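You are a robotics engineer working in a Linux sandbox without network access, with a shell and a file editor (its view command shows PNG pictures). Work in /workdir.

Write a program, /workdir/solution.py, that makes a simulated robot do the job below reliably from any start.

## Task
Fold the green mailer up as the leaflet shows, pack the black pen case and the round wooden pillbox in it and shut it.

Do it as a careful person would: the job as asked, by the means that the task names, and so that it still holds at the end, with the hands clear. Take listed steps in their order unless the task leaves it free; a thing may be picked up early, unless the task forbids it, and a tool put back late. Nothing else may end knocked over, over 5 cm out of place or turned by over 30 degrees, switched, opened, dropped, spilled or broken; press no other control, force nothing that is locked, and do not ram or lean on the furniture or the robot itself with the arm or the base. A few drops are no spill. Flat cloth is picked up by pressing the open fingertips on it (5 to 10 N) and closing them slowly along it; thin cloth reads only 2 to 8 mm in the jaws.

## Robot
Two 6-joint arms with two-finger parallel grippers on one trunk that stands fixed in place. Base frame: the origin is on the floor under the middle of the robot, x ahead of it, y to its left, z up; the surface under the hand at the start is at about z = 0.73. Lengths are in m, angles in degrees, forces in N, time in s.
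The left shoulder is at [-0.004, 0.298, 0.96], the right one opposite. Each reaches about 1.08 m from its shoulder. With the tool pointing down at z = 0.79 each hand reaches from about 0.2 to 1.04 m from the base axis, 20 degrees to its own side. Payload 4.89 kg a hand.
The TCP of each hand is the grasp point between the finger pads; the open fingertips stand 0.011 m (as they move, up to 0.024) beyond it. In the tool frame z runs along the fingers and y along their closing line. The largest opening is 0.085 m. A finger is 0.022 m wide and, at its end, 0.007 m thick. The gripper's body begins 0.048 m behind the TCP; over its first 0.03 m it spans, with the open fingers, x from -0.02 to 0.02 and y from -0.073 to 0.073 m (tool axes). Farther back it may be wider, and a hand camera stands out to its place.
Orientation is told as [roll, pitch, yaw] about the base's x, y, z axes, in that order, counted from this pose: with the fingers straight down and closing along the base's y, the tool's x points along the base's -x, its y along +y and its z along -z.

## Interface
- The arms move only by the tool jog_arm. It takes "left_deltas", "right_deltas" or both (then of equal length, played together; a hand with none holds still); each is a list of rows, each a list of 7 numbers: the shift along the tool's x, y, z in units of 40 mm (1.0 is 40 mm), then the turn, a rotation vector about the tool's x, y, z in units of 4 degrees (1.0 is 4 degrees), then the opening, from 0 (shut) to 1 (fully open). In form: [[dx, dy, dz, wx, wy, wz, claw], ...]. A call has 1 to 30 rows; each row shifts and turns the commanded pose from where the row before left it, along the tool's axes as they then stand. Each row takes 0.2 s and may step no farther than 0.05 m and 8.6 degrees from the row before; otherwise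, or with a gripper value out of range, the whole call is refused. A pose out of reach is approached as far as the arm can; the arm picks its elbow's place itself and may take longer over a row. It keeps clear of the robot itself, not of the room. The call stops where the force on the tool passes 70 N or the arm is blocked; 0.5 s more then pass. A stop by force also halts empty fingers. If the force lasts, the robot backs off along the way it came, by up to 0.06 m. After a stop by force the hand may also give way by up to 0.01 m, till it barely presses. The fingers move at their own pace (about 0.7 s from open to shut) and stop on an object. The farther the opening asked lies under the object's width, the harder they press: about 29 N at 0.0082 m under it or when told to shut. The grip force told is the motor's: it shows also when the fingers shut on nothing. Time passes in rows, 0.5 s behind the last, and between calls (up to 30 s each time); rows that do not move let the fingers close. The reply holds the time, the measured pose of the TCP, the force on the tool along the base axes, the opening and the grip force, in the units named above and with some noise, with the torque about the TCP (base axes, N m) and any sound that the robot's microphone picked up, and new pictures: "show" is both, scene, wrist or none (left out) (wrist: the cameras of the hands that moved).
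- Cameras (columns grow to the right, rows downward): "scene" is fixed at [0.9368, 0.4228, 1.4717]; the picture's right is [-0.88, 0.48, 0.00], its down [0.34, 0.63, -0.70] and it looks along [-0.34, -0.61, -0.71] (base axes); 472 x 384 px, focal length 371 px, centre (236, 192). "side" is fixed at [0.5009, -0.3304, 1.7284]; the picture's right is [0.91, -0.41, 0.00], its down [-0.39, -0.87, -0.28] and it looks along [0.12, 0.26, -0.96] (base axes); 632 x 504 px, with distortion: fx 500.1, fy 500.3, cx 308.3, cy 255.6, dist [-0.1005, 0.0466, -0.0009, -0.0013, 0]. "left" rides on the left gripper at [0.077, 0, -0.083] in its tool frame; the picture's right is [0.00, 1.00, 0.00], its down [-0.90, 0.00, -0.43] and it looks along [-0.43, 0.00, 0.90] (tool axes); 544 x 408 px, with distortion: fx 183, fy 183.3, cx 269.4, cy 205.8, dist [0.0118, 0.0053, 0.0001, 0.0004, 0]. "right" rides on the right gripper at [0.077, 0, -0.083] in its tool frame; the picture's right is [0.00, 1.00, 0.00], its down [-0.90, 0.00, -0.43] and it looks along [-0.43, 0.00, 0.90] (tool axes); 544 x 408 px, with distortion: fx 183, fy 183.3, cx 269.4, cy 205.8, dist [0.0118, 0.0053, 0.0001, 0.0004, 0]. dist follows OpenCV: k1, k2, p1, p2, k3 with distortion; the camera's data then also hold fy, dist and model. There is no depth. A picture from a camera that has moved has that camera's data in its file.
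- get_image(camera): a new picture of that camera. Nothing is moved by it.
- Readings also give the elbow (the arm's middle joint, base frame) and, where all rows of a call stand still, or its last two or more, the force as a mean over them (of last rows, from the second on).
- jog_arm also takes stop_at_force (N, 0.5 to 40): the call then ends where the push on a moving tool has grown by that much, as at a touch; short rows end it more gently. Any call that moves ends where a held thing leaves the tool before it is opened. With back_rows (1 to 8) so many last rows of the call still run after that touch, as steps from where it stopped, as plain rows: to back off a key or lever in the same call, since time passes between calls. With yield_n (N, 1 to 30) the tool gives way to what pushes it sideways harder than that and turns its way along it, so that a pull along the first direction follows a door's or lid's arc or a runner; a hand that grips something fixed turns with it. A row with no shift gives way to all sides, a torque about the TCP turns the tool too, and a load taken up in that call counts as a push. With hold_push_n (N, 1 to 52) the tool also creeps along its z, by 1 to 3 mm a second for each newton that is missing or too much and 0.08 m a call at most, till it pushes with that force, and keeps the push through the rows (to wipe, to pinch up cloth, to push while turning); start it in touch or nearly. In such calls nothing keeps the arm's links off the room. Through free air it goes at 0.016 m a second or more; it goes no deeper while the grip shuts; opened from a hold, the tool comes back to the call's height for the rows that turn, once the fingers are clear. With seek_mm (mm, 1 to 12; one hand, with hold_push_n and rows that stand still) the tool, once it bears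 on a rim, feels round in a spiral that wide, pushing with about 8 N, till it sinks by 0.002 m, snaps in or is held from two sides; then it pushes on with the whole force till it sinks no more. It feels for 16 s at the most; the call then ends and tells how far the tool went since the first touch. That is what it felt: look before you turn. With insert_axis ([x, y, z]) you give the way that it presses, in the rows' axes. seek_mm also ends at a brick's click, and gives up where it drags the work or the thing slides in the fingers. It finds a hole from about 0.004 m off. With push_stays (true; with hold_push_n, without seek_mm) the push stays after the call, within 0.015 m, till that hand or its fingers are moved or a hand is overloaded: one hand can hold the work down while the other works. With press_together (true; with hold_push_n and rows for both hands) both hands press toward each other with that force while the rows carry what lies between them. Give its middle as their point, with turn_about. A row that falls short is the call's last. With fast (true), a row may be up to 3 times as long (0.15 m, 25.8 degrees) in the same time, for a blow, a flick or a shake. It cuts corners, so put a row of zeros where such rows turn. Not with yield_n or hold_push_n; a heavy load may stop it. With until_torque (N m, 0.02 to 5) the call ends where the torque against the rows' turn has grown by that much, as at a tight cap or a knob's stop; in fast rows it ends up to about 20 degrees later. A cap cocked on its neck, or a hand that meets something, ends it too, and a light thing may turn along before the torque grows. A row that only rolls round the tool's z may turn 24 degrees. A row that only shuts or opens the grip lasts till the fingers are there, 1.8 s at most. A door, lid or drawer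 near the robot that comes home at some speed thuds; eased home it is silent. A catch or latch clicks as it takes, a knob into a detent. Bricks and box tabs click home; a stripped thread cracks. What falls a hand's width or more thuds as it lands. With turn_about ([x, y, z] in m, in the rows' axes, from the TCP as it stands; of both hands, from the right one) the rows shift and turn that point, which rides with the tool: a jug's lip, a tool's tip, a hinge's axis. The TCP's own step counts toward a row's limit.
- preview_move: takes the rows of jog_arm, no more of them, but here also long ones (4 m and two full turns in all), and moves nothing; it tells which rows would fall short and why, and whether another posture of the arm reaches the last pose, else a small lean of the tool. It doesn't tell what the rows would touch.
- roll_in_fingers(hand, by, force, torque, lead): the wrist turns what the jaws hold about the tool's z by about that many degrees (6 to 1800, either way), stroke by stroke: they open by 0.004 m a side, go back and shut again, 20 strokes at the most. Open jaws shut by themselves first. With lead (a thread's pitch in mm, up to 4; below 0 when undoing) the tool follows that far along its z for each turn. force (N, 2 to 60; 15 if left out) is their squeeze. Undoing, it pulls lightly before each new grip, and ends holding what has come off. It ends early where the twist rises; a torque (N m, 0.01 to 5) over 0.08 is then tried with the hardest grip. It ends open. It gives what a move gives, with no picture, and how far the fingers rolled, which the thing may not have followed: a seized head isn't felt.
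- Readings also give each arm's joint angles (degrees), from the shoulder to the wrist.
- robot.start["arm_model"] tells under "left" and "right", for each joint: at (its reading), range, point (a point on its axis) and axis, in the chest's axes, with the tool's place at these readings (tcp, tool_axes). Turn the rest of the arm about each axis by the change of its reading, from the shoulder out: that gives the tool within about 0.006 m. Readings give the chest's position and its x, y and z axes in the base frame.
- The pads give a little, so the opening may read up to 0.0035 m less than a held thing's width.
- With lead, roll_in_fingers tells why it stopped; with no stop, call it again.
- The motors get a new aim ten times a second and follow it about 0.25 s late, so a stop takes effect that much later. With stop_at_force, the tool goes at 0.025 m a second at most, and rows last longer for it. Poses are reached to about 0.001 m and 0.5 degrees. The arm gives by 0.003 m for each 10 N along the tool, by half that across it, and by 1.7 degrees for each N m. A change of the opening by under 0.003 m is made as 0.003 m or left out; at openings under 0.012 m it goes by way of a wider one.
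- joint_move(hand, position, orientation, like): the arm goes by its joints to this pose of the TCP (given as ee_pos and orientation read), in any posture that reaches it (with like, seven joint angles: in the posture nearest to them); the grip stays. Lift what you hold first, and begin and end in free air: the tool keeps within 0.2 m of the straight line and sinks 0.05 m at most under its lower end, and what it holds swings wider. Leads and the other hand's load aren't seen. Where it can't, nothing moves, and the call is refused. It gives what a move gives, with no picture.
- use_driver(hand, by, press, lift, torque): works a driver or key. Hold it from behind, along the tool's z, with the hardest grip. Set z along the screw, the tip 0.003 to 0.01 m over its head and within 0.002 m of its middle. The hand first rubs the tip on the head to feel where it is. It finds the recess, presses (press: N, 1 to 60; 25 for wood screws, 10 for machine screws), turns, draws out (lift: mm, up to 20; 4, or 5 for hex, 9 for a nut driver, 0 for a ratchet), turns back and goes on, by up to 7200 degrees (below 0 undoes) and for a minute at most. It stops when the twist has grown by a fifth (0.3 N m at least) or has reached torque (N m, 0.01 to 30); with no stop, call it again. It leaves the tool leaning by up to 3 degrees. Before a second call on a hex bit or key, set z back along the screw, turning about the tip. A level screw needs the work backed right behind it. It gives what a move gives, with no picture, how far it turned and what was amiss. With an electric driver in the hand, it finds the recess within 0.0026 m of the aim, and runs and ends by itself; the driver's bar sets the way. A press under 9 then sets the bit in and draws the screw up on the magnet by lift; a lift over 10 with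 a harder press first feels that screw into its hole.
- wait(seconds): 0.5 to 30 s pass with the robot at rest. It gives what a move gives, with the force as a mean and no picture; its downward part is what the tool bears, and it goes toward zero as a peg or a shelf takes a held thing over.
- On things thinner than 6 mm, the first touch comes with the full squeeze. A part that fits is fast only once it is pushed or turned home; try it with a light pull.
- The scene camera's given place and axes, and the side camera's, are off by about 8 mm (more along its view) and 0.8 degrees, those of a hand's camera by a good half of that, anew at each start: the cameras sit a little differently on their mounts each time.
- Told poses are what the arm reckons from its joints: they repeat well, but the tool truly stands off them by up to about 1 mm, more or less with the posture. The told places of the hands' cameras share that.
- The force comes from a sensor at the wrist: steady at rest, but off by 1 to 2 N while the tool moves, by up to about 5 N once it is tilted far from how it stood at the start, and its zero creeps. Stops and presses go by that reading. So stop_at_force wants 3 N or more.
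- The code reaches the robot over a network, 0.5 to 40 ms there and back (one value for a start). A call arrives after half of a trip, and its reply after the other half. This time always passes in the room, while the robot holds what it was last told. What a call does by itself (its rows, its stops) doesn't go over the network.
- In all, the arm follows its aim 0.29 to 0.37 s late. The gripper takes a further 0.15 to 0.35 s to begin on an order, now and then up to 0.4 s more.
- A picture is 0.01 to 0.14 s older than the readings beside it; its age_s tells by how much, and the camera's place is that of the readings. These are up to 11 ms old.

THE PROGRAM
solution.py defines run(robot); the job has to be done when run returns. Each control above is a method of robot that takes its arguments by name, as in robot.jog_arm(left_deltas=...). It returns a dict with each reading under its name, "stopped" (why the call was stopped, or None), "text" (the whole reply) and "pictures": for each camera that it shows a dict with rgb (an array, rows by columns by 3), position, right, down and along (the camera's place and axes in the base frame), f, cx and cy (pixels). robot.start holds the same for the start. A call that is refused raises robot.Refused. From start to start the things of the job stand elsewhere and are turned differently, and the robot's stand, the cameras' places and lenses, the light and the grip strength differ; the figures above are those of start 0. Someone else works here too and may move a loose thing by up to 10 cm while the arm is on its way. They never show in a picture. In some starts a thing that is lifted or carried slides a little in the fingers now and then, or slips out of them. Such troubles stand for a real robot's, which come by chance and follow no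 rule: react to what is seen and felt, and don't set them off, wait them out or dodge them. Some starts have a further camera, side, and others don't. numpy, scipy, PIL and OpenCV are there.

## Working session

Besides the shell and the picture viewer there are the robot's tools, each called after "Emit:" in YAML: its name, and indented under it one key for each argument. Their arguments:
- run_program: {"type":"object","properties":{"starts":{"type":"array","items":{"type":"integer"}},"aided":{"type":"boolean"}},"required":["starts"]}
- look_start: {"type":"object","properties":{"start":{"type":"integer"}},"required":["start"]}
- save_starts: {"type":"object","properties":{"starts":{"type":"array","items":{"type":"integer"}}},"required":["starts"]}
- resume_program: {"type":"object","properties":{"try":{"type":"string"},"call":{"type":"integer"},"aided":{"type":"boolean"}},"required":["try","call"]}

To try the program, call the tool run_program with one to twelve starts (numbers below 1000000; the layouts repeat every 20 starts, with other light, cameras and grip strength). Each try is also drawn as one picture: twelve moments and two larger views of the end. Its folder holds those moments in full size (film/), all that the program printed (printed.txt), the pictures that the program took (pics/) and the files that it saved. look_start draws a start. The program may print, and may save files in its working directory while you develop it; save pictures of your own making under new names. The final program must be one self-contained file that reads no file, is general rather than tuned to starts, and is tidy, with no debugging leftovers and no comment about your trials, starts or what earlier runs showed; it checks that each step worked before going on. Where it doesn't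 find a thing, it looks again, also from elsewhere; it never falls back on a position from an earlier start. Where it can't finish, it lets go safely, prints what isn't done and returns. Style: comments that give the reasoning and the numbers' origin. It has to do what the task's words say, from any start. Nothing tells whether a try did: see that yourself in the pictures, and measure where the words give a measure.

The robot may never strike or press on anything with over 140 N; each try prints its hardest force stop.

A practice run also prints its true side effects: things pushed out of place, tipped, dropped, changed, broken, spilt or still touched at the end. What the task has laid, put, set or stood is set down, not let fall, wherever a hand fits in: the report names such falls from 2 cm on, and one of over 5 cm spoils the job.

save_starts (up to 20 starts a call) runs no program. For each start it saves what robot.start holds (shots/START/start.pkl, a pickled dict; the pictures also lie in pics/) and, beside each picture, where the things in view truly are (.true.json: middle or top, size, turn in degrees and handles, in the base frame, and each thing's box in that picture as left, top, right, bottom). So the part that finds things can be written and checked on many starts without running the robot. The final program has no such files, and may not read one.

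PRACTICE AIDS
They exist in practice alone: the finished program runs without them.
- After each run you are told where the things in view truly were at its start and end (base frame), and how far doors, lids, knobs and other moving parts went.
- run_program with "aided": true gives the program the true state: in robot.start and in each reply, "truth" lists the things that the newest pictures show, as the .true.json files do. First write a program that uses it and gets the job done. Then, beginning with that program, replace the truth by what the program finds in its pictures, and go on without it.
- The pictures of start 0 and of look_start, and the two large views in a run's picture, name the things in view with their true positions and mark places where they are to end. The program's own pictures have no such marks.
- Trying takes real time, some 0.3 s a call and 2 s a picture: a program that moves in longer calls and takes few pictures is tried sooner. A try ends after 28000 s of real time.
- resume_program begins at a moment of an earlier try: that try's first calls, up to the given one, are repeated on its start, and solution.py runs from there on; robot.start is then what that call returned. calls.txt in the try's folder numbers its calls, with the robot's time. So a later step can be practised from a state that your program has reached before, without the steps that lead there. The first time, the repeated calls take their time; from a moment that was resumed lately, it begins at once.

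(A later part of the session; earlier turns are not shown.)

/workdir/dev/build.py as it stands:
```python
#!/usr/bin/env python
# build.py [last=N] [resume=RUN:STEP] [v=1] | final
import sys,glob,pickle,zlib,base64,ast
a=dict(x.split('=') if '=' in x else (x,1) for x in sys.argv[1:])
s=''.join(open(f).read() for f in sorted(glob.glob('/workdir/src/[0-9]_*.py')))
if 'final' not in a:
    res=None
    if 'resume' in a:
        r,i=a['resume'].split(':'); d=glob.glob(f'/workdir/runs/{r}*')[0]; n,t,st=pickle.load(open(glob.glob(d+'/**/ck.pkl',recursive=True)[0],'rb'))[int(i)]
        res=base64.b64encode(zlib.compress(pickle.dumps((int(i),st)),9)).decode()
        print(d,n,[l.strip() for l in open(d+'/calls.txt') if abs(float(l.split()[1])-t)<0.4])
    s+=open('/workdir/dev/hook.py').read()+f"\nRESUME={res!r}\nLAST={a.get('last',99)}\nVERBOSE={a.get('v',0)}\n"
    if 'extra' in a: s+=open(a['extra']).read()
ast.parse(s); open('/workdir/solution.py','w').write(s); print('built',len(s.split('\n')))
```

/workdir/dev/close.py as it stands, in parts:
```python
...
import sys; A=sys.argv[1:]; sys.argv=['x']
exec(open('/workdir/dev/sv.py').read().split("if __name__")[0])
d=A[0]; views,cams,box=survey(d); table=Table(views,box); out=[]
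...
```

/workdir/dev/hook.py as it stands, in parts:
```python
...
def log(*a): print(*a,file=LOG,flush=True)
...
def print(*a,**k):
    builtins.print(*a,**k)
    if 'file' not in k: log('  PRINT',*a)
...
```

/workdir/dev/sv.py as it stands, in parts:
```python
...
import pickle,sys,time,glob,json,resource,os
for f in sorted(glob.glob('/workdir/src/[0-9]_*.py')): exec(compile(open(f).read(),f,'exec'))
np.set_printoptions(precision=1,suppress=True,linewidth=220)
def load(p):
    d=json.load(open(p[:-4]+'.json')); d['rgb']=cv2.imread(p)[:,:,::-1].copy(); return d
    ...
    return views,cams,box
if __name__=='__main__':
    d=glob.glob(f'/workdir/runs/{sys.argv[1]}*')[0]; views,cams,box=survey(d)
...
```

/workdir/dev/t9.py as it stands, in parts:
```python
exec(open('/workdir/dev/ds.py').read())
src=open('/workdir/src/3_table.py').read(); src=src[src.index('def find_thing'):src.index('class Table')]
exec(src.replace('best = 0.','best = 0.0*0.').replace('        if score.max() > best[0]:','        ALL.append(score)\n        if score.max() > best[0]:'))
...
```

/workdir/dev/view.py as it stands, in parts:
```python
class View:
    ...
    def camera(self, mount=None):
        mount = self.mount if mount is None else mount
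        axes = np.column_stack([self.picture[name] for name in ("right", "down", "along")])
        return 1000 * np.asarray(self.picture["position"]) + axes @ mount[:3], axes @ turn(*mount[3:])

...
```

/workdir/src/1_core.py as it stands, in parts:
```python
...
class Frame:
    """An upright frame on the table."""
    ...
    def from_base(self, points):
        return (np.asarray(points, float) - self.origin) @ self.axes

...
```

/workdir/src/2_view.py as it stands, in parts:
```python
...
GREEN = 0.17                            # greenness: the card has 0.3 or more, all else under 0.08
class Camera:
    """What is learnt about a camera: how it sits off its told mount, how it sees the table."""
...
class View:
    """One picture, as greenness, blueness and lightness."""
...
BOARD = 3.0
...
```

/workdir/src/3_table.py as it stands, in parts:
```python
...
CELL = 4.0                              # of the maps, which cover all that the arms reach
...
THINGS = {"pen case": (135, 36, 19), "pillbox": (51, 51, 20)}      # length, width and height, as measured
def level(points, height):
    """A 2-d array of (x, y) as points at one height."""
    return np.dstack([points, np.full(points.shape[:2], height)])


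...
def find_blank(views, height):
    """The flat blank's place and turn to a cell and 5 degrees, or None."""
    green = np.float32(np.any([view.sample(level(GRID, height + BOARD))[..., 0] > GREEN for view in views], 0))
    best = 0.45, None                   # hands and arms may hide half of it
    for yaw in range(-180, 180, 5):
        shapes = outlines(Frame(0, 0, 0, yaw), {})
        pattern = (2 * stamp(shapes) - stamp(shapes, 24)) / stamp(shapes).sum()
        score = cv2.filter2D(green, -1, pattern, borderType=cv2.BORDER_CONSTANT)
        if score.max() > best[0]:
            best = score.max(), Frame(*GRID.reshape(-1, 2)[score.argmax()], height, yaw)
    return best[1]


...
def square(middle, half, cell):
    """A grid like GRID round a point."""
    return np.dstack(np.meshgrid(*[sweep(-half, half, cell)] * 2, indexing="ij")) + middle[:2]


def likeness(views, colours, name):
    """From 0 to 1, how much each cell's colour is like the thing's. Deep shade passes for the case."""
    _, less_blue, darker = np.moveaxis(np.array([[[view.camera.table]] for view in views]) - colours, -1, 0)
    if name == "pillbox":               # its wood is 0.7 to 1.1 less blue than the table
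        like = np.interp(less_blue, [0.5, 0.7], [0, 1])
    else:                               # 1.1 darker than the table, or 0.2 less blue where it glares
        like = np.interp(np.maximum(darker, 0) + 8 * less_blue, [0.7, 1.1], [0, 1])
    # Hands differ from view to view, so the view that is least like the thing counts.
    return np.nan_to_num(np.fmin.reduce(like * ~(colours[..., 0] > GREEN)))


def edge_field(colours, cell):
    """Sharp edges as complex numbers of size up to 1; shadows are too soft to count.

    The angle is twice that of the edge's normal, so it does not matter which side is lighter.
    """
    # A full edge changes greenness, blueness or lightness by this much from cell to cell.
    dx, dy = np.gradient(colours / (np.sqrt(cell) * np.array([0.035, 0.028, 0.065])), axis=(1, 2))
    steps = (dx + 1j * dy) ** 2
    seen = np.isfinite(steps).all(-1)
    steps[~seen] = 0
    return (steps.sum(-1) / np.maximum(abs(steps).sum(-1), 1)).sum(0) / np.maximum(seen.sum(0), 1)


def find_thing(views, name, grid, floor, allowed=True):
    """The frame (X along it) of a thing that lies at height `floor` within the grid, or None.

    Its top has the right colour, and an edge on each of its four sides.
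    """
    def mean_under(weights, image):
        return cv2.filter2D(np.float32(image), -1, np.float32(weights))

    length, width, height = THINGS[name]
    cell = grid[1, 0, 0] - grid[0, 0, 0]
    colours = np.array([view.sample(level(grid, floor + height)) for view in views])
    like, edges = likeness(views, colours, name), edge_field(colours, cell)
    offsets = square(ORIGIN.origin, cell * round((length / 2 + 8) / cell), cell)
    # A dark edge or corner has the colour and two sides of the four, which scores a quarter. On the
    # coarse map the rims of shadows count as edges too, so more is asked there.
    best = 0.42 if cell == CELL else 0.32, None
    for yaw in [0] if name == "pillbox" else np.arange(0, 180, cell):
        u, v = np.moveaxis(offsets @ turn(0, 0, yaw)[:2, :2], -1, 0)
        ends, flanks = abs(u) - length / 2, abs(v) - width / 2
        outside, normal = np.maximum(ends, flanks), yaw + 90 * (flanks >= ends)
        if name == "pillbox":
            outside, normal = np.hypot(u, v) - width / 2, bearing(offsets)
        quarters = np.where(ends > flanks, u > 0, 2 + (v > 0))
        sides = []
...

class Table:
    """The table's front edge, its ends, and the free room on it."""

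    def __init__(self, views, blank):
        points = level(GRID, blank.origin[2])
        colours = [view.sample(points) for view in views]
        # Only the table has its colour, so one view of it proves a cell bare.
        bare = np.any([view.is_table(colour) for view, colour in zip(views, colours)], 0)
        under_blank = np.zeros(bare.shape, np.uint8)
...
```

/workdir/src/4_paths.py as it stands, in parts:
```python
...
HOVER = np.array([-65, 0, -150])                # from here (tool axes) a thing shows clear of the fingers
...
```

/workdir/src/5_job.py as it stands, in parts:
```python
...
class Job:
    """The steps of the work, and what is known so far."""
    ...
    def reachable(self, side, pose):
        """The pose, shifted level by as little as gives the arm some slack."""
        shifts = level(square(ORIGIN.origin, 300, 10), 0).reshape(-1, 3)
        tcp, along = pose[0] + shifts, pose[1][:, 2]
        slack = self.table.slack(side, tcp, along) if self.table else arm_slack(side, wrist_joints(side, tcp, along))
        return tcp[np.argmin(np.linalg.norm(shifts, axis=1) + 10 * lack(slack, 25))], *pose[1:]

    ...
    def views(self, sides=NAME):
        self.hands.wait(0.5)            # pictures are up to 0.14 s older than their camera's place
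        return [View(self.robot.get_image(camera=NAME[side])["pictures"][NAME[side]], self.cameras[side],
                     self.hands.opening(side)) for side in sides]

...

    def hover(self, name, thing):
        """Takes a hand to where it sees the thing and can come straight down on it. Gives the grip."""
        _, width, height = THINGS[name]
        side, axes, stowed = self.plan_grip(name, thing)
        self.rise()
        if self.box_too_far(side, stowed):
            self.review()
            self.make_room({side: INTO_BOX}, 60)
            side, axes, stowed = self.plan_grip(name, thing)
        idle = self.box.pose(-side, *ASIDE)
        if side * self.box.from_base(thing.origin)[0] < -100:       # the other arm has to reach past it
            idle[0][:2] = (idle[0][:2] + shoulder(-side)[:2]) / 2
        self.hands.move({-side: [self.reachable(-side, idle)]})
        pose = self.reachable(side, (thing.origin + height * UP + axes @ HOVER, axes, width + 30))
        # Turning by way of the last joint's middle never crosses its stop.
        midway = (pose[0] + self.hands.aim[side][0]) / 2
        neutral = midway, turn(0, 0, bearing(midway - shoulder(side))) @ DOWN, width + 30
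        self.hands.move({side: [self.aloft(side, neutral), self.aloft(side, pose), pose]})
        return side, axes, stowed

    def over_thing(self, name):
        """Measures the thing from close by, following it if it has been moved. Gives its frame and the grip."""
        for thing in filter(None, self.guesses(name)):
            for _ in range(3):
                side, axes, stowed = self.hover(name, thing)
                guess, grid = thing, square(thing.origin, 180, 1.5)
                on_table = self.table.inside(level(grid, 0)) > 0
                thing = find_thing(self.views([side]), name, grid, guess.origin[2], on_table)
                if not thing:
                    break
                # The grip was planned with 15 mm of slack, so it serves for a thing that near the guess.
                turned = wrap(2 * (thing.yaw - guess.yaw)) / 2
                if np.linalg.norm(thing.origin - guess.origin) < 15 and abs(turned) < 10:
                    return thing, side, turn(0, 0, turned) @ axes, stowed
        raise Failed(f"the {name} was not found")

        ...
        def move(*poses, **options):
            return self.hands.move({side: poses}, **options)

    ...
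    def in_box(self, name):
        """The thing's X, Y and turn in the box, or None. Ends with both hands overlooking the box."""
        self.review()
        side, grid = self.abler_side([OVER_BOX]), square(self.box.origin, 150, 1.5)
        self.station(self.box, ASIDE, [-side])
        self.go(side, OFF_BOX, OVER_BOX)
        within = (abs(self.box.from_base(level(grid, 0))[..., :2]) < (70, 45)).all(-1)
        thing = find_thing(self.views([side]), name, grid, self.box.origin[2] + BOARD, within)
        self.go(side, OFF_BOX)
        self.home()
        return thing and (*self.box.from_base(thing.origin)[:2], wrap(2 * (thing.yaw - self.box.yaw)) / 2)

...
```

```bash
cd /workdir && cat > dev/close2.py <<'EOF'
# scores of the close-up detector on the collected pictures
import sys; A=sys.argv[1:]; sys.argv=['x']
src=''.join(open(f).read() for f in sorted(__import__('glob').glob('/workdir/src/[0-9]_*.py')))
exec(open('/workdir/dev/sv.py').read().split("if __name__")[0])
i=src.index('def find_thing'); f=src[i:src.index('class Table')]
f=f.replace('best = 0.42 if cell == CELL else 0.32, None','best = -9, None').replace('return best[1]','return best')
exec(f)
res=[]
for pk in sorted(glob.glob('/tmp/close/*.pkl'))[int(A[0])::2]:
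    D=pickle.load(open(pk,'rb')); cams={}
    for s,(m,t) in D['cams'].items(): cams[s]=Camera(); cams[s].mount,cams[s].table=m,t
    for it in D['items']:
        r=dict(run=os.path.basename(pk)[:-4],**it)
        if it['kind']=='box':
            box=Frame(*it['place'][:2],730,it['place'][2]); v=View(load(it['p']),cams[it['side']],0); grid=square(box.origin,150,1.5)
            within=(abs(box.from_base(level(grid,0))[...,:2])<(70,45)).all(-1)
            for n in THINGS:
                s,t=find_thing([v],n,grid,733,within); r[n]=(s,*box.from_base(t.origin)[:2])
        else:
            grid=square(it['aim'],120,1.5)
            for n in THINGS:
                v=View(load(it['p']),cams[it['side']],THINGS[n][1]+30)
                s,t=find_thing([v],n,grid,730); r[n]=(s,*(t.origin-it['aim'])[:2])
        res.append(r)
pickle.dump(res,open(f'/tmp/close_res{A[0]}.pkl','wb'))
EOF
time (for k in 0 1; do OMP_NUM_THREADS=1 python dev/close2.py $k & done; wait)
cat > dev/close3.py <<'EOF'
import pickle,os,itertools
R=sorted(pickle.load(open('/tmp/close_res0.pkl','rb'))+pickle.load(open('/tmp/close_res1.pkl','rb')),key=lambda r:(r['run'],r['p']))
for run,g in itertools.groupby(R,key=lambda r:r['run']):
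    print(run[:3],run[9:],' '.join(f"{r['kind'][0]}{os.path.basename(r['p'])[:3]}:{r['pen case'][0]*100:.0f}/{r['pillbox'][0]*100:.0f}" for r in g))
EOF
python dev/close3.py
```

```text
053 121 h287:87/1 b305:88/0 b327:79/0 h334:8/84 b352:80/72
053 125 h272:88/10 b290:85/0 b312:79/0 h319:6/78 b337:78/69
053 133 h290:86/2 b308:89/0 b329:80/1 h336:15/85 b354:79/74
053 134 h295:87/29 b313:90/0 b334:81/0 h342:8/81 b360:80/71
053 135 h282:87/38 b301:88/0 b322:81/0 h329:7/89 b347:82/71
053 136 h284:79/0 b302:89/0 b323:76/0 h330:17/79 b348:76/72
054 138 h382:36/32 b400:47/0 b421:21/0 h429:26/62 b446:21/52
055 200 h315:85/15 b333:1/0 h346:79/79 b364:83/0 b385:74/1 h393:9/83 b410:74/71
055 205 h271:82/5 b289:86/0 b311:67/1 h318:7/83 b336:69/72
055 212 h271:88/0 b290:89/0 b311:78/0 h318:7/81 b336:78/66
055 217 h270:85/1 b289:89/0 b310:77/0 h317:9/79 b335:79/70
055 218 h394:82/90 b412:86/0 b433:79/1 h440:9/96 b458:80/78
056 136 h285:19/5 h290:20/-0 h301:30/1 b319:31/0 b340:6/0 h347:22/61 h353:9/53 b370:14/57
057 301 h282:87/1 b301:88/0 b322:78/0 h329:9/84 b347:76/73
057 302 h283:88/50 b301:89/0 b323:75/0 h330:16/85 b348:75/77
057 303 h271:86/1 b290:88/0 b311:75/0 h318:17/80 b336:71/71
057 304 h312:76/2 b330:87/0 b351:76/0 h359:19/90 b377:73/72
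057 306 h272:82/1 b291:88/0 b312:76/0 h319:7/83 b337:74/74
057 307 h313:88/1 b331:86/0 b352:80/0 h359:29/78 b377:79/50
057 308 h270:80/81 b288:91/0 b310:79/0 h317:5/84 b335:79/74
057 309 h302:20/68 h313:21/76 h324:19/72 h340:85/82 h351:21/60 h362:86/67 b380:71/0 b401:81/0 h408:9/80 b426:78/45
057 310 h298:88/2 b316:88/0 b338:78/1 h345:8/91 b363:75/73
057 311 h282:89/0 b301:89/0 b322:74/1 h329:6/84 b347:74/73
058 309 h328:83/74 b346:79/0 b367:79/0 h374:8/79 b392:79/58
059 400 h329:85/29 b347:82/0 b368:71/0 h376:28/86 b394:80/69
059 405 h270:86/3 b288:88/0 b309:78/1 h317:6/84 h330:8/85 h336:8/84 b354:79/71
059 412 h271:80/0 b289:87/0 b310:72/1 h317:7/81 b335:76/69
059 413 h290:68/26 b308:31/0 b322:34/0 b333:33/0 b354:54/0 h361:23/79 b379:52/57
059 414 h299:85/35 b317:89/0 b338:78/0 h345:9/86 b363:76/71
059 415 h283:89/40 b301:89/0 b322:79/0 h330:9/90 b348:81/74
059 416 h279:75/1 b297:86/0 b318:69/1 h326:16/82 b344:69/75
059 417 h259:86/2 b277:90/0 b298:77/1 h306:7/85 b324:72/74
059 418 h403:78/87 b421:80/0 b442:71/1 h450:9/90 b467:72/73
059 419 h330:90/18 h343:29/15 h349:86/1 b367:88/0 b388:77/1 h395:8/88 b413:79/84
real	3m46.818s
user	7m27.321s
sys	0m0.958s
```

```bash
cd /workdir && cp -r src src_058 && python - <<'EOF'
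import re
p='src/3_table.py'; s=open(p).read()
old=s[s.index('def likeness'):s.index('def edge_field')]
new='''def likeness(views, colours, name, on_card):
    """From 0 to 1, how much each cell's colour is like the thing's. Deep shade passes for the case."""
    _, less_blue, darker = np.moveaxis(np.array([[[view.camera.table]] for view in views]) - colours, -1, 0)
    if on_card:                         # whatever is not green will do, so glare does not matter
        like = np.where(np.isnan(darker), np.nan, 1)
    elif name == "pillbox":             # its wood is 0.7 to 1.1 less blue than the table
        like = np.interp(less_blue, [0.5, 0.7], [0, 1])
    else:                               # 1.1 darker than the table, or 0.2 less blue where it glares
        like = np.interp(np.maximum(darker, 0) + 8 * less_blue, [0.7, 1.1], [0, 1])
    # Hands differ from view to view, so the view that is least like the thing counts.
    return np.nan_to_num(np.fmin.reduce(like * ~(colours[..., 0] > GREEN)))


'''
s=s.replace(old,new)
s=s.replace('def find_thing(views, name, grid, floor, allowed=True):','def find_thing(views, name, grid, floor, allowed, on_card=False):')
s=s.replace('likeness(views, colours, name), edge','likeness(views, colours, name, on_card), edge')
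open(p,'w').write(s)
EOF
rm /tmp/close/054* /tmp/close/056*
sed -e "s/find_thing(\[v\],n,grid,733,within)/find_thing([v],n,grid,733,within,True)/" -e "s/for it in D\['items'\]:/for it in [i for i in D['items'] if i['kind']=='box']:/" dev/close2.py > dev/close2b.py
time (for k in 0 1; do OMP_NUM_THREADS=1 python dev/close2b.py $k & done; wait); python dev/close3.py
```

```text
053 121 b305:88/7 b327:79/11 b352:80/99
053 125 b290:85/6 b312:79/15 b337:78/99
053 133 b308:89/15 b329:80/18 b354:79/99
053 134 b313:90/9 b334:81/10 b360:80/99
053 135 b301:88/9 b322:81/15 b347:82/98
053 136 b302:89/6 b323:76/14 b348:76/98
055 200 b333:2/1 b364:86/10 b385:74/16 b410:74/99
055 205 b289:86/8 b311:67/11 b336:69/98
055 212 b290:89/6 b311:78/14 b336:78/99
055 217 b289:89/6 b310:77/17 b335:79/99
055 218 b412:86/9 b433:79/15 b458:80/98
057 301 b301:88/9 b322:78/12 b347:76/98
057 302 b301:89/9 b323:75/13 b348:75/98
057 303 b290:88/6 b311:75/11 b336:71/99
057 304 b330:87/8 b351:76/14 b377:73/98
057 306 b291:88/9 b312:76/14 b337:74/98
057 307 b331:86/8 b352:80/17 b377:79/98
057 308 b288:91/6 b310:79/11 b335:79/98
057 309 b380:88/8 b401:81/14 b426:78/97
057 310 b316:88/10 b338:78/14 b363:75/98
057 311 b301:89/7 b322:74/14 b347:74/99
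058 309 b346:88/8 b367:79/17 b392:79/98
059 400 b347:86/8 b368:72/19 b394:80/98
059 405 b288:88/6 b309:78/13 b354:79/98
059 412 b289:87/5 b310:72/14 b335:76/99
059 413 b308:88/8 b322:86/6 b333:89/8 b354:77/14 b379:73/98
059 414 b317:89/7 b338:78/15 b363:76/99
059 415 b301:89/8 b322:79/14 b348:81/99
059 416 b297:86/9 b318:69/14 b344:69/98
059 417 b277:90/12 b298:77/17 b324:72/99
059 418 b421:80/9 b442:71/20 b467:72/97
059 419 b367:88/9 b388:77/6 b413:79/96
real	2m13.168s
user	4m20.886s
sys	0m0.453s
```

```bash
cd /workdir && python - <<'EOF'
p='src/5_job.py'; s=open(p).read()
s=s.replace('''    def hover(self, name, thing):
''','''    def find_below(self, side, *search, **options):
        """find_thing from close by. A top that glares shows better once the camera is 15 degrees off it."""
        thing = find_thing(self.views([side]), *search, **options)
        if not thing:
            tcp, axes, opening = self.hands.aim[side]
            self.hands.move({side: [self.reachable(side, (tcp - HOVER[0] * axes[:, 0], axes, opening))]})
            thing = find_thing(self.views([side]), *search, **options)
        return thing

    def hover(self, name, thing):
''')
s=s.replace('thing = find_thing(self.views([side]), name, grid, guess.origin[2], on_table)','thing = self.find_below(side, name, grid, guess.origin[2], on_table)')
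s=s.replace('thing = find_thing(self.views([side]), name, grid, self.box.origin[2] + BOARD, within)','thing = self.find_below(side, name, grid, self.box.origin[2] + BOARD, within, on_card=True)')
open(p,'w').write(s)
EOF
diff -r src_058 src | grep -c '^[<>]'; cat dev/hook.py
```

```text
23


# ======== dev hooks
import pickle, base64, zlib, traceback, json
np.set_printoptions(precision=1, suppress=True, linewidth=200)
SHORT={'front wall':'F','back wall':'B','lid':'lid','tuck flap':'flap','flap':'flap'}
for _s in ('left','right'):
    for _a,_b in (('front ear','fe'),('back ear','be'),('outer wall','out'),('wall top','top'),('inner wall','in'),('lid wing','wing'),('wing','wing')): SHORT[_s+' '+_a]=_b+_s[0].upper()
TRUE={}; LOG=open('log.txt','w')
def log(*a): print(*a,file=LOG,flush=True)
class Spy:
    def __init__(s,r): s.r=r; s.start=r.start; s.n=0; s.Refused=r.Refused; s.note(r.start); s.pics=[]
    def note(s,r):
        T=r.get('truth') or []
        if isinstance(T,dict): T=T.get('things',[])
        for t in T:
            n=t['name'].replace('green mailer ','')
            if 'now' in t: TRUE[SHORT.get(n,n)]=t['now']
            elif t['name']=='green mailer': TRUE['base']=t
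            elif 'pen' in n: TRUE['pen case']=t
            elif 'pill' in n: TRUE['pillbox']=t
        for line in r.get('text','').split('\n'):
            if s.n and line and not line.startswith(('left','right','chest','time_s','picture','truth')) and not r.get('pictures'): log(f'   >> {r.get("time_s")}',line[:110])
        return r
    def __getattr__(s,k):
        def f(**kw):
            s.n+=1; r=s.note(getattr(s.r,k)(**kw))
            if k=='jog_arm' and VERBOSE: log(f'      #{s.n} t={r["time_s"]:.1f} FL',np.array(r['left_wrist_force'])@(JOB.box.axes if JOB.box else np.eye(3)),'FR',np.array(r['right_wrist_force'])@(JOB.box.axes if JOB.box else np.eye(3)),f'o={1000*r["left_opening"]:.1f},{1000*r["right_opening"]:.1f}',traceback.extract_stack()[-4 if traceback.extract_stack()[-3].name=="go" else -3].line[:60])
            return r
        return f
def report(job,tag,free=()):
    b=TRUE.get('base'); e=''
    if b: e=f"err={job.box.from_base(1000*np.array(b['centre']))[:2]} {wrap(b['yaw']-job.box.yaw):.1f} tilt={b['tilt']}"
    log(f"  [{tag}] t={job.hands.reply['time_s']:.0f} {job.box.place} q={getattr(job,'agreement',0):.2f} {e}",' '.join(f"{SHORT[n]}~{job.folds[n]:.0f}" for n in free),'|',' '.join(f'{k}={v:.0f}' for k,v in sorted(TRUE.items()) if isinstance(v,float) and abs(v)>1.5))
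_look=Job.look
def _look2(self,*free,**kw):
    TRUE.clear(); before=(self.box,dict(self.folds)); v=_look(self,*free,**kw); report(self,'look' if not kw else 'look1',free)
    LOOKS.append((self.hands.reply['time_s'],[([c is w.camera for c in self.cameras.values()].index(True),w.picture) for w in v],[self.hands.opening(s) for s in NAME],before[0].place,before[1],free,dict(TRUE)))
    return v
Job.look=_look2; LOOKS=[]
def plain(o):
    if isinstance(o,Frame): return ('F',*o.origin.tolist(),float(o.yaw))
    return o
def state(job):
    t=job.table
    return dict(locked=set(job.locked),box=plain(job.box),folds=dict(job.folds),things={k:plain(v) for k,v in job.things.items()},roles=(job.opener,job.creaser),
      cams={s:(c.mount,c.table) for s,c in job.cameras.items()},table=(plain(t.frame),t.ends,t.depth,np.int8(np.clip(t.gaps,-100,100)),t.top))
def restore(job,d):
    F=lambda p:p and Frame(*p[1:])
    job.locked=d.get('locked',{s for s in NAME if NAME[s]+' inner wall' in d['folds']}); job.box=F(d['box']); job.folds=d['folds']; job.things={k:F(v) for k,v in d['things'].items()}; job.opener,job.creaser=d['roles']
    for s,(m,t) in d['cams'].items(): job.cameras[s].mount,job.cameras[s].table=m,t
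    job.table=Table.__new__(Table); job.table.frame=F(d['table'][0]); job.table.ends,job.table.depth=d['table'][1:3]; job.table.gaps=np.float32(d['table'][3]); job.table.top=d['table'][4]
Hands.force=lambda self,side: np.array(self.reply[NAME[side]+"_wrist_force"])
Hands.fingertip=lambda self,side: self.measured(side)[0]+self.measured(side)[1][:,2]*tip_length(self.opening(side))
_steps=Job.steps
def _steps2(job):
    global JOB,STEP
    JOB=job; first=0
    if RESUME: first,d=pickle.loads(zlib.decompress(base64.b64decode(RESUME))); restore(job,d)
    all_=_steps(job); STEP=iter([(i,s[0]) for i,s in enumerate(all_) if first<=i<=LAST])
    return all_[first:LAST+1]
Job.steps=_steps2; CK={}
_attempt=Job.attempt
def _attempt2(job,action,creases):
    i,what=next(STEP); log(i,what); job.why=job.gap=None
    def act():
        try: action()
        except Failed as e:
            log('  !! FAILED',e,[f'{f.name}:{f.line[:40]}' for f in traceback.extract_tb(e.__traceback__)[1:] if f.name not in('move','go')])
            if TRUE: T('failed')
            raise
    _attempt(job,act,creases)
    CK[i+1]=(job.robot.n,job.hands.reply['time_s'],state(job))
    if i==0: log('  table',job.table.frame.place,job.table.ends,round(job.table.depth),'mounts',*[c.mount for c in job.cameras.values()])
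    if job.gap is not None: log('  moved: why',job.why,'routegap',job.gap,'roles',job.opener,job.creaser)
    if i==0:
        for n,F in job.things.items(): log('  ',n,F and F.place,n in TRUE and (TRUE[n]['centre'],TRUE[n]['yaw']))
Job.attempt=_attempt2
_ft=find_thing
def find_thing(views,name,grid,floor,allowed=True):
    F=_ft(views,name,grid,floor,allowed); t=TRUE.get(name); FINDS.append((name,[([c is w.camera for c in JOB.cameras.values()].index(True),w.picture) for w in views] if len(views)<3 else None,floor,t))
    log(f'    find {name} ',F and (JOB.box.from_base(F.origin)[:2],round(wrap(2*(F.yaw-JOB.box.yaw))/2)),'true',t and (JOB.box.from_base(1000*np.array(t['centre'])),round(wrap(2*(t['yaw']-JOB.box.yaw))/2),t['tilt']))
    return F
FINDS=[]
import builtins
def print(*a,**k):
    builtins.print(*a,**k)
    if 'file' not in k: log('  PRINT',*a)
_run=run
def run(robot):
    try: _run(Spy(robot))
    except Exception as e: log(traceback.format_exc()); print('EXC',repr(e))
    pickle.dump(CK,open('ck.pkl','wb')); pickle.dump((LOOKS,{s:(c.mount,c.table) for s,c in JOB.cameras.items()}),open('looks.pkl','wb')); pickle.dump(FINDS,open('finds.pkl','wb'))
def T(tag,cams=('side','scene','left','right')):
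    TRUE.clear(); h=JOB.hands
    for c in cams: JOB.robot.get_image(camera=c)
    b=TRUE.get('base'); A=JOB.box.axes
    log(f"  <{tag}> t={h.reply['time_s']:.0f}",b and (JOB.box.from_base(1000*np.array(b['centre'])),b['tilt']),' '.join(f'{k}={v:.1f}' for k,v in sorted(TRUE.items()) if isinstance(v,float) and abs(v)>1.5),'FL',h.force(LEFT)@A,'FR',h.force(RIGHT)@A,f'o={h.opening(LEFT):.1f},{h.opening(RIGHT):.1f}')
```

```bash
cd /workdir && sed -i 's/^def find_thing(views,name,grid,floor,allowed=True):/def find_thing(views,name,grid,floor,allowed=True,**kw):/; s/F=_ft(views,name,grid,floor,allowed);/F=_ft(views,name,grid,floor,allowed,**kw);/' dev/hook.py && cat > dev/xc.py <<'EOF'

# every first close-up misses; the first grip of the pen case is off along its length
_fb=Job.find_below
def _fb2(self,side,*a,**k):
    global find_thing
    real=find_thing
    def once(*a,**k):
        global find_thing
        real(*a,**k); find_thing=real; log('    (forced miss)'); return None
    find_thing=once
    return _fb(self,side,*a,**k)
Job.find_below=_fb2
_ot=Job.over_thing; OFF=[]
def _ot2(self,name):
    thing,*rest=_ot(self,name)
    if name=='pen case' and not OFF:
        side,axes,stowed=rest
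        # sign: + puts the long end toward the box while it is carried
        toward=-np.sign(self.box.from_base(thing.origin)[0])*np.sign(stowed[:,0]@self.box.axes[:,0])
        d=50*(1 if SIGN(self) else -1); OFF.append(d); log('    OFFSET',d)
        thing=Frame(*(thing.origin-d*toward*axes[:,0]*(1,1,0)),thing.yaw)
    return thing,*rest
Job.over_thing=_ot2
SIGN=lambda job: abs(job.robot.start['left_ee_pos'][0]-X413)<0.002
EOF
python - <<'EOF'
import json
j=json.load(open('/workdir/runs/059_start413/pics/000_left.json')); print(j['position'])
j=json.load(open('/workdir/runs/059_start417/pics/000_left.json')); print(j['position'])
EOF
```

```text
[0.569, 0.029, 1.0765]
[0.5242, 0.0777, 1.1196]
```

```bash
cd /workdir && sed -i "s/^SIGN=.*/SIGN=lambda job: job.robot.start['pictures']['left']['position'][0]>0.55/" dev/xc.py && python dev/build.py extra=dev/xc.py
```

```text
built 1755
```

Emit:
run_program:
  starts: [413,417]
  aided: true

```text
start 413: the program ran to its end; ended at 696 s after 377 calls; force stops 0; side effects: none; picture: runs/060_start413/film.png
truly, at the start (base frame, m): green mailer middle [0.545, -0.043, 0.731], turned -90.0 degrees; black pen case middle [0.693, -0.341, 0.739], turned -120.0 degrees; green mailer inside top [0.549, -0.043, 0.733], turned -90.0 degrees; round wooden pillbox middle [0.553, -0.364, 0.74], turned -63.0 degrees; green mailer left back ear middle [0.634, 0.071, 0.731], turned to 0.0 degrees (shut 90.0, open 0.0); green mailer back wall middle [0.635, -0.044, 0.731], turned to -0.0 degrees (shut 90.0, open 0.0); green mailer left lid wing middle [0.723, 0.062, 0.731], turned to 0.0 degrees (shut 90.0, open 0.0); green mailer lid middle [0.722, -0.044, 0.731], turned to -0.0 degrees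 (shut 90.0, open 0.0); green mailer left outer wall middle [0.546, 0.083, 0.731], turned to -0.0 degrees (shut 90.0, open 0.0); green mailer left wall top middle [0.546, 0.119, 0.731], turned to 0.0 degrees (shut 90.0, open 0.0); green mailer left inner wall middle [0.547, 0.154, 0.731], turned to 0.0 degrees (shut 90.0, open 0.0); green mailer tuck flap middle [0.806, -0.045, 0.731], turned to -0.0 degrees (shut 90.0, open 0.0); green mailer right back ear middle [0.632, -0.159, 0.731], turned to 0.0 degrees (shut 90.0, open 0.0); green mailer left front ear middle [0.459, 0.072, 0.731], turned to -0.0 degrees (shut 90.0, open 0.0); green mailer right lid wing middle [0.721, -0.151, 0.731], turned to 0.0 degrees (shut 90.0, open 0.0); green mailer front wall middle [0.457, -0.043, 0.731], turned to -0.0 degrees (shut 90.0, open 0.0)
truly, at the end (base frame, m): green mailer middle [0.535, 0.026, 0.731], turned -84.0 degrees; black pen case middle [0.572, 0.031, 0.742], turned -84.0 degrees; green mailer inside top [0.539, 0.027, 0.733], turned -84.0 degrees; round wooden pillbox middle [0.522, 0.029, 0.743], turned -28.0 degrees; green mailer right wall top middle [0.545, -0.063, 0.796], turned to 93.1 degrees (shut 90.0, open 0.0); green mailer left wall top middle [0.526, 0.116, 0.797], turned to 88.7 degrees (shut 90.0, open 0.0); green mailer right lid wing middle [0.545, -0.055, 0.77], turned to 89.8 degrees (shut 90.0, open 0.0); green mailer right outer wall middle [0.545, -0.067, 0.764], turned to 89.6 degrees (shut 90.0, open 0.0); green mailer left lid wing middle [0.528, 0.108, 0.77], turned to 89.1 degrees (shut 90.0, open 0.0); green mailer left outer wall middle [0.526, 0.119, 0.764], turned to 89.6 degrees (shut 90.0, open 0.0); green mailer right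 inner wall middle [0.544, -0.06, 0.764], turned to 86.2 degrees (shut 90.0, open 0.0); green mailer left inner wall middle [0.526, 0.112, 0.765], turned to 90.7 degrees (shut 90.0, open 0.0); green mailer lid middle [0.536, 0.026, 0.794], turned to 91.3 degrees (shut 90.0, open 0.0); knurled brass nut middle [0.59, 0.395, 0.745], turned -90.0 degrees; green mailer back wall middle [0.591, 0.032, 0.764], turned to 91.1 degrees (shut 90.0, open 0.0); steel bush middle [0.645, 0.395, 0.744], turned -90.0 degrees
truly, parts that move: green mailer left back ear turns from 90 (shut) to 0 (open) degrees: 0 at the start, -18.7 to 161.5 on the way, 89.5 at the end; green mailer back wall turns from 90 (shut) to 0 (open) degrees: -0 at the start, -0 to 144.4 on the way, 91.1 at the end; green mailer left lid wing turns from 90 (shut) to 0 (open) degrees: 0 at the start, 0 to 156.5 on the way, 89.1 at the end; green mailer lid turns from 90 (shut) to 0 (open) degrees: -0 at the start, -37.1 to 91.3 on the way, 91.3 at the end; green mailer left outer wall turns from 90 (shut) to 0 (open) degrees: -0 at the start, -0.9 to 90.7 on the way, 89.6 at the end; green mailer left wall top turns from 90 (shut) to 0 (open) degrees: 0 at the start, -0.3 to 89 on the way, 88.7 at the end; green mailer left inner wall turns from 90 (shut) to 0 (open) degrees: 0 at the start, 0 to 123.1 on the way, 90.7 at the end; green mailer tuck flap turns from 90 (shut) to 0 (open) degrees: -0 at the start, -0 to 113.9 on the way, 88.3 at the end
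Trying again: the pen case did not come down on the box's floor.
The mailer is folded, packed and shut.

start 417: the program ran to its end; ended at 663 s after 349 calls; force stops 0; side effects: none; picture: runs/060_start417/film.png
truly, at the start (base frame, m): green mailer middle [0.522, -0.023, 0.731], turned -88.0 degrees; black pen case middle [0.785, -0.281, 0.739], turned 151.0 degrees; green mailer inside top [0.526, -0.023, 0.733], turned -88.0 degrees; round wooden pillbox middle [0.658, -0.239, 0.74], turned 148.0 degrees; green mailer right inner wall middle [0.527, -0.22, 0.731], turned to 0.0 degrees (shut 90.0, open 0.0); green mailer right wall top middle [0.526, -0.184, 0.731], turned to 0.0 degrees (shut 90.0, open 0.0); green mailer left back ear middle [0.606, 0.095, 0.731], turned to 0.0 degrees (shut 90.0, open 0.0); green mailer left outer wall middle [0.518, 0.103, 0.731], turned to -0.0 degrees (shut 90.0, open 0.0); green mailer left lid wing middle [0.696, 0.088, 0.731], turned to 0.0 degrees (shut 90.0, open 0.0); green mailer right outer wall middle [0.525, -0.149, 0.731], turned to -0.0 degrees (shut 90.0, open 0.0); green mailer back wall middle [0.611, -0.02, 0.731], turned to -0.0 degrees (shut 90.0, open 0.0); green mailer left wall top middle [0.517, 0.139, 0.731], turned to 0.0 degrees (shut 90.0, open 0.0); green mailer left inner wall middle [0.517, 0.174, 0.731], turned to 0.0 degrees (shut 90.0, open 0.0); green mailer right front ear middle [0.437, -0.14, 0.731], turned to -0.0 degrees (shut 90.0, open 0.0); green mailer lid middle [0.698, -0.018, 0.731], turned to -0.0 degrees (shut 90.0, open 0.0); green mailer right back ear middle [0.613, -0.135, 0.731], turned to 0.0 degrees (shut 90.0, open 0.0)
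truly, at the end (base frame, m): green mailer middle [0.538, -0.005, 0.731], turned -89.0 degrees; black pen case middle [0.575, -0.004, 0.742], turned -89.0 degrees; green mailer inside top [0.542, -0.005, 0.733], turned -89.0 degrees; round wooden pillbox middle [0.524, -0.005, 0.743], turned 164.0 degrees; green mailer left wall top middle [0.537, 0.085, 0.797], turned to 88.0 degrees (shut 90.0, open 0.0); green mailer right wall top middle [0.539, -0.095, 0.796], turned to 93.5 degrees (shut 90.0, open 0.0); green mailer right lid wing middle [0.54, -0.087, 0.77], turned to 89.1 degrees (shut 90.0, open 0.0); green mailer left lid wing middle [0.538, 0.077, 0.77], turned to 89.3 degrees (shut 90.0, open 0.0); green mailer left outer wall middle [0.537, 0.089, 0.764], turned to 89.6 degrees (shut 90.0, open 0.0); green mailer right outer wall middle [0.54, -0.098, 0.764], turned to 89.6 degrees (shut 90.0, open 0.0); green mailer left inner wall middle [0.537, 0.082, 0.765], turned to 91.4 degrees (shut 90.0, open 0.0); green mailer right inner wall middle [0.539, -0.091, 0.764], turned to 85.9 degrees (shut 90.0, open 0.0); green mailer lid middle [0.538, -0.005, 0.794], turned to 91.2 degrees (shut 90.0, open 0.0); green mailer back wall middle [0.594, -0.004, 0.764], turned to 91.2 degrees (shut 90.0, open 0.0); knurled brass nut middle [0.59, 0.395, 0.745], turned -90.0 degrees; steel bush middle [0.645, 0.395, 0.744], turned -90.0 degrees
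truly, parts that move: green mailer right inner wall turns from 90 (shut) to 0 (open) degrees: 0 at the start, 0 to 111.4 on the way, 85.9 at the end; green mailer right wall top turns from 90 (shut) to 0 (open) degrees: 0 at the start, 0 to 99 on the way, 93.5 at the end; green mailer left back ear turns from 90 (shut) to 0 (open) degrees: 0 at the start, -20.3 to 162.4 on the way, 89.5 at the end; green mailer left outer wall turns from 90 (shut) to 0 (open) degrees: -0 at the start, -0.3 to 90.5 on the way, 89.6 at the end; green mailer left lid wing turns from 90 (shut) to 0 (open) degrees: 0 at the start, 0 to 159.9 on the way, 89.3 at the end; green mailer right outer wall turns from 90 (shut) to 0 (open) degrees: -0 at the start, -0 to 90.4 on the way, 89.6 at the end; green mailer back wall turns from 90 (shut) to 0 (open) degrees: -0 at the start, -0 to 145 on the way, 91.2 at the end; green mailer left wall top turns from 90 (shut) to 0 (open) degrees: 0 at the start, -0.3 to 88.4 on the way, 88 at the end
Trying again: the pen case did not come down on the box's floor.
The mailer is folded, packed and shut.
```

```bash
cd /workdir && for s in 413 417; do echo == $s; f=$(find runs/060_start$s -name log.txt); sed -n '/^9 pack/,$p' $f | cut -c1-190; done
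```

```text
== 413
9 pack the pen case
    find pen case  (array([380. ,  62.4]), -43) true (array([379.9,  64. ,   9. ]), -43, 0)
    (forced miss)
    find pen case  (array([381.5,  62. ]), -43) true (array([379.9,  64. ,   9. ]), -43, 0)
    OFFSET 50
   >> 505.1 stopped in row 2 (right hand): the force on the tool changed by as much as was asked; the commanded pose now l
   >> 511.8 stopped in row 10 (right hand): the force on the tool changed by as much as was asked; the commanded pose now 
  !! FAILED the pen case did not come down on the box's floor ['pack:self.fetch(name)', 'fetch:raise Failed(f"the {name} did not come d']
  <failed> t=514 (array([-14.1,  -3.5,   1. ]), 0) beL=89.5 beR=89.5 feL=89.5 flap=56.6 inL=90.6 lid=-17.9 outL=89.6 outR=89.6 topL=88.7 wingL=87.0 FL [-0.5  1.9 -0.8] FR [-0.  -0.9 -0.6] o=
  PRINT Trying again: the pen case did not come down on the box's floor.
  [look] t=519 [537.1  28.9 -82.3] q=0.00 err=[ 1.8 -0.4] 0.3 tilt=0  | beL=90 beR=90 feL=90 feR=90 flap=57 inL=91 inR=86 lid=-18 outL=90 outR=90 topL=89 topR=93 wingL=87 wingR=90
    find pen case  (array([387.8, 105.3]), -38) true (array([387.4, 104.9,   9. ]), -38, 0)
    (forced miss)
    find pen case  (array([387.8, 105.3]), -38) true (array([387.4, 104.9,   9. ]), -38, 0)
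    find pen case  (array([387.6, 103.8]), -38) true (array([387.4, 104.9,   9. ]), -38, 0)
    (forced miss)
    find pen case  (array([387.8, 105.3]), -38) true (array([387.4, 104.9,   9. ]), -38, 0)
   >> 563.0 stopped in row 6 (right hand): the force on the tool changed by as much as was asked; the commanded pose now l
  [look] t=571 [538.7  29.3 -82.7] q=0.00 err=[ 1.2 -0.9] 0.7 tilt=0  | beL=90 beR=90 feR=90 flap=57 inL=91 inR=86 lid=-18 outL=90 outR=90 topL=89 topR=93 wingL=87 wingR=90
    find pen case  (array([ 1.5, -0.2]), 0) true (array([ 1.5,  1.1, 12. ]), 0, 0)
    (forced miss)
    find pen case  (array([0., 0.]), 0) true (array([ 1.5,  1.1, 12. ]), 0, 0)
  [look1] t=594 [538.8  28.4 -82.7] q=0.00 err=[ 0.2 -0.9] 0.7 tilt=0  | B=89 F=89 beL=90 beR=90 feL=90 flap=57 inL=91 inR=86 lid=-18 outL=90 topL=89 topR=93 wingL=87 wingR=90
  [look] t=608 [538.7  29.4 -82.7] q=0.00 err=[1.5 0.1] 0.7 tilt=0  | beL=90 beR=90 flap=57 inL=91 inR=86 lid=-18 outL=90 outR=90 topL=89 topR=93 wingL=87 wingR=90
    find pen case  (array([ 1.4, 34.6]), 0) true (array([ 0.9, 35.5, 12. ]), 0, 0)
    (forced miss)
    find pen case  (array([ 1.4, 34.6]), 0) true (array([ 0.9, 35.5, 12. ]), 0, 0)
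10 pack the pillbox
    find pillbox  (array([392.3, -37.7]), 83) true (array([392.1, -35.7,  10. ]), 20, 0)
    (forced miss)
    find pillbox  (array([390.6, -39. ]), 83) true (array([392.1, -35.7,  10. ]), 20, 0)
   >> 646.2 stopped in row 7 (right hand): the force on the tool changed by as much as was asked; the commanded pose now l
  [look] t=654 [538.7  29.6 -82.7] q=0.00 err=[1.6 0.1] 0.7 tilt=0  | beL=90 beR=90 feR=90 flap=57 inL=91 inR=86 lid=-18 outL=90 outR=90 topL=89 topR=93 wingL=87 wingR=90
    find pillbox  (array([ -1.9, -14.9]), 83) true (array([ -1.2, -13.7,  13. ]), 57, 0)
    (forced miss)
    find pillbox  (array([ -0.4, -15.1]), 83) true (array([ -1.2, -13.7,  13. ]), 57, 0)
11 shut the lid
  [look1] t=672 [539.1  28.6 -82.7] q=0.00 err=[ 0.5 -0.2] 0.7 tilt=0  | B=89 F=89 beL=90 beR=90 feL=90 flap=57 inL=91 inR=86 lid=-18 outL=90 topL=89 topR=93 wingL=87 wingR=90
  [look] t=696 [534.5  27.9 -84.1] q=0.00 err=[1.9 0.3] 0.1 tilt=0 lid~108 flap~92 | B=91 beL=90 beR=90 feL=90 feR=90 inL=91 inR=86 lid=91 outL=90 outR=90 topL=89 topR=93 wingL=89 wingR=90
  PRINT The mailer is folded, packed and shut.
== 417
9 pack the pen case
    find pen case  (array([286.7, 233.5]), 59) true (array([286.2, 234. ,   9. ]), 59, 0)
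    (forced miss)
    find pen case  (array([286.7, 232. ]), 59) true (array([286.2, 234. ,   9. ]), 59, 0)
    OFFSET -50
   >> 466.0 stopped in row 3 (right hand): the force on the tool changed by as much as was asked; the commanded pose now l
   >> 474.5 stopped in row 8 (right hand): the force on the tool changed by as much as was asked; the commanded pose now l
  !! FAILED the pen case did not come down on the box's floor ['pack:self.fetch(name)', 'fetch:raise Failed(f"the {name} did not come d']
  <failed> t=476 (array([ 0.6, -0.9,  1. ]), 0) beL=89.5 beR=89.5 flap=56.9 inL=91.3 lid=-19.0 outL=89.6 topL=88.1 wingL=89.3 wingR=87.7 FL [-1.2  0.5 -0.3] FR [0.6 0.6 0.9] o=0.0,44.8
  PRINT Trying again: the pen case did not come down on the box's floor.
  [look] t=482 [540.8  -3.5 -87.8] q=0.00 err=[ 0.4 -0.8] -0.2 tilt=0  | beL=90 beR=90 feR=90 flap=57 inL=91 inR=86 lid=-19 outL=90 outR=90 topL=88 topR=94 wingL=89 wingR=88
    find pen case  None true (array([284.7, 231.2,   9. ]), 60, 0)
    (forced miss)
    find pen case  (array([285.6, 231.6]), 59) true (array([284.7, 231.2,   9. ]), 60, 0)
    find pen case  (array([285.6, 231.6]), 59) true (array([284.7, 231.2,   9. ]), 60, 0)
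    (forced miss)
    find pen case  (array([285.5, 230.1]), 59) true (array([284.7, 231.2,   9. ]), 60, 0)
   >> 526.7 stopped in row 6 (right hand): the force on the tool changed by as much as was asked; the commanded pose now l
  [look] t=535 [541.4  -3.8 -87.8] q=0.00 err=[ 0.1 -1.4] -0.2 tilt=0  | beL=90 beR=90 feR=90 flap=57 inL=91 inR=86 lid=-19 outL=90 outR=90 topL=88 topR=94 wingL=89 wingR=88
    find pen case  (array([-0.1, -3. ]), 1) true (array([ 0.1, -2.4, 12. ]), 1, 0)
    (forced miss)
    find pen case  (array([ 1.3, -4.6]), -1) true (array([ 0.1, -2.4, 12. ]), 1, 0)
  [look1] t=558 [541.1  -4.6 -88.2] q=0.00 err=[-0.7 -1.1] 0.2 tilt=0  | B=89 F=89 beL=90 beR=90 feL=90 flap=57 inL=91 inR=86 lid=-19 outL=90 topL=88 topR=94 wingL=89 wingR=88
  [look] t=573 [541.6  -3.8 -87.9] q=0.00 err=[ 0.2 -1.6] -0.1 tilt=0  | beL=90 beR=90 flap=57 inL=91 inR=86 lid=-19 outL=90 outR=90 topL=88 topR=94 wingL=89 wingR=88
    find pen case  (array([-0.2, 34.5]), -1) true (array([ 0.6, 35.4, 12. ]), 0, 0)
    (forced miss)
    find pen case  (array([ 1.2, 33. ]), -1) true (array([ 0.6, 35.4, 12. ]), 0, 0)
10 pack the pillbox
    find pillbox  (array([239.4, 107.1]), 88) true (array([239.4, 107.6,  10. ]), 56, 0)
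    (forced miss)
    find pillbox  (array([237.9, 105.6]), 88) true (array([239.4, 107.6,  10. ]), 56, 0)
   >> 610.7 stopped in row 7 (right hand): the force on the tool changed by as much as was asked; the commanded pose now l
  [look] t=618 [541.7  -3.7 -87.8] q=0.00 err=[ 0.2 -1.7] -0.2 tilt=0  | beL=90 beR=90 feR=90 flap=57 inL=91 inR=86 lid=-19 outL=90 outR=90 topL=88 topR=94 wingL=89 wingR=88
    find pillbox  (array([ -0.6, -16.5]), 88) true (array([ -0.3, -15.7,  13. ]), 73, 0)
    (forced miss)
    find pillbox  (array([  0.9, -16.5]), 88) true (array([ -0.3, -15.7,  13. ]), 73, 0)
11 shut the lid
  [look1] t=637 [541.2  -4.4 -88.2] q=0.00 err=[-0.4 -1.2] 0.2 tilt=0  | B=89 F=89 beL=90 beR=90 feL=90 flap=57 inL=91 inR=86 lid=-19 outL=90 topL=88 topR=94 wingL=89 wingR=88
   >> 649.1 stopped in row 6 (right hand): the held thing left the tool; the commanded pose is now the measured one
  [look] t=663 [537.8  -4.7 -89. ] q=0.00 err=[0.3 0.2] 0.0 tilt=0 lid~108 flap~92 | B=91 beL=90 beR=90 feL=90 feR=90 inL=91 inR=86 lid=91 outL=90 outR=90 topL=88 topR=94 wingL=89 wingR=89
  PRINT The mailer is folded, packed and shut.
```

```bash
cd /workdir && python - <<'EOF'
p='src/5_job.py'; s=open(p).read()
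s=s.replace('''        """find_thing from close by. A top that glares shows better once the camera is 15 degrees off it."""
        thing = find_thing(self.views([side]), *search, **options)
        if not thing:
            tcp, axes, opening = self.hands.aim[side]
''','''        """Seeks a thing under the hand, from a second place if need be."""
        thing = find_thing(self.views([side]), *search, **options)
        if not thing:
            # Its top may glare. Taking back the hover's offset turns the line of sight by 15 degrees.
            tcp, axes, opening = self.hands.aim[side]
''')
open(p,'w').write(s)
EOF
python dev/build.py final && cp solution.py final_061.py && diff final_058.py solution.py; awk 'length>120' solution.py | wc -l; python -m pyflakes solution.py 2>&1 | head -3; grep -nE "open\(|pickle|truth|start [0-9]|trial|run [0-9]" solution.py | head
```

```text
built 1630
526c526
< def likeness(views, colours, name):
---
> def likeness(views, colours, name, on_card):
529c529,531
<     if name == "pillbox":               # its wood is 0.7 to 1.1 less blue than the table
---
>     if on_card:                         # whatever is not green will do, so glare does not matter
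>         like = np.where(np.isnan(darker), np.nan, 1)
>     elif name == "pillbox":             # its wood is 0.7 to 1.1 less blue than the table
550c552
< def find_thing(views, name, grid, floor, allowed=True):
---
> def find_thing(views, name, grid, floor, allowed, on_card=False):
561c563
<     like, edges = likeness(views, colours, name), edge_field(colours, cell)
---
>     like, edges = likeness(views, colours, name, on_card), edge_field(colours, cell)
1426a1429,1438
>     def find_below(self, side, *search, **options):
>         """Seeks a thing under the hand, from a second place if need be."""
>         thing = find_thing(self.views([side]), *search, **options)
>         if not thing:
>             # Its top may glare. Taking back the hover's offset turns the line of sight by 15 degrees.
>             tcp, axes, opening = self.hands.aim[side]
>             self.hands.move({side: [self.reachable(side, (tcp - HOVER[0] * axes[:, 0], axes, opening))]})
>             thing = find_thing(self.views([side]), *search, **options)
>         return thing
> 
1454c1466
<                 thing = find_thing(self.views([side]), name, grid, guess.origin[2], on_table)
---
>                 thing = self.find_below(side, name, grid, guess.origin[2], on_table)
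1532c1544
<         thing = find_thing(self.views([side]), name, grid, self.box.origin[2] + BOARD, within)
---
>         thing = self.find_below(side, name, grid, self.box.origin[2] + BOARD, within, on_card=True)
0
python3.13: No module named pyflakes
```

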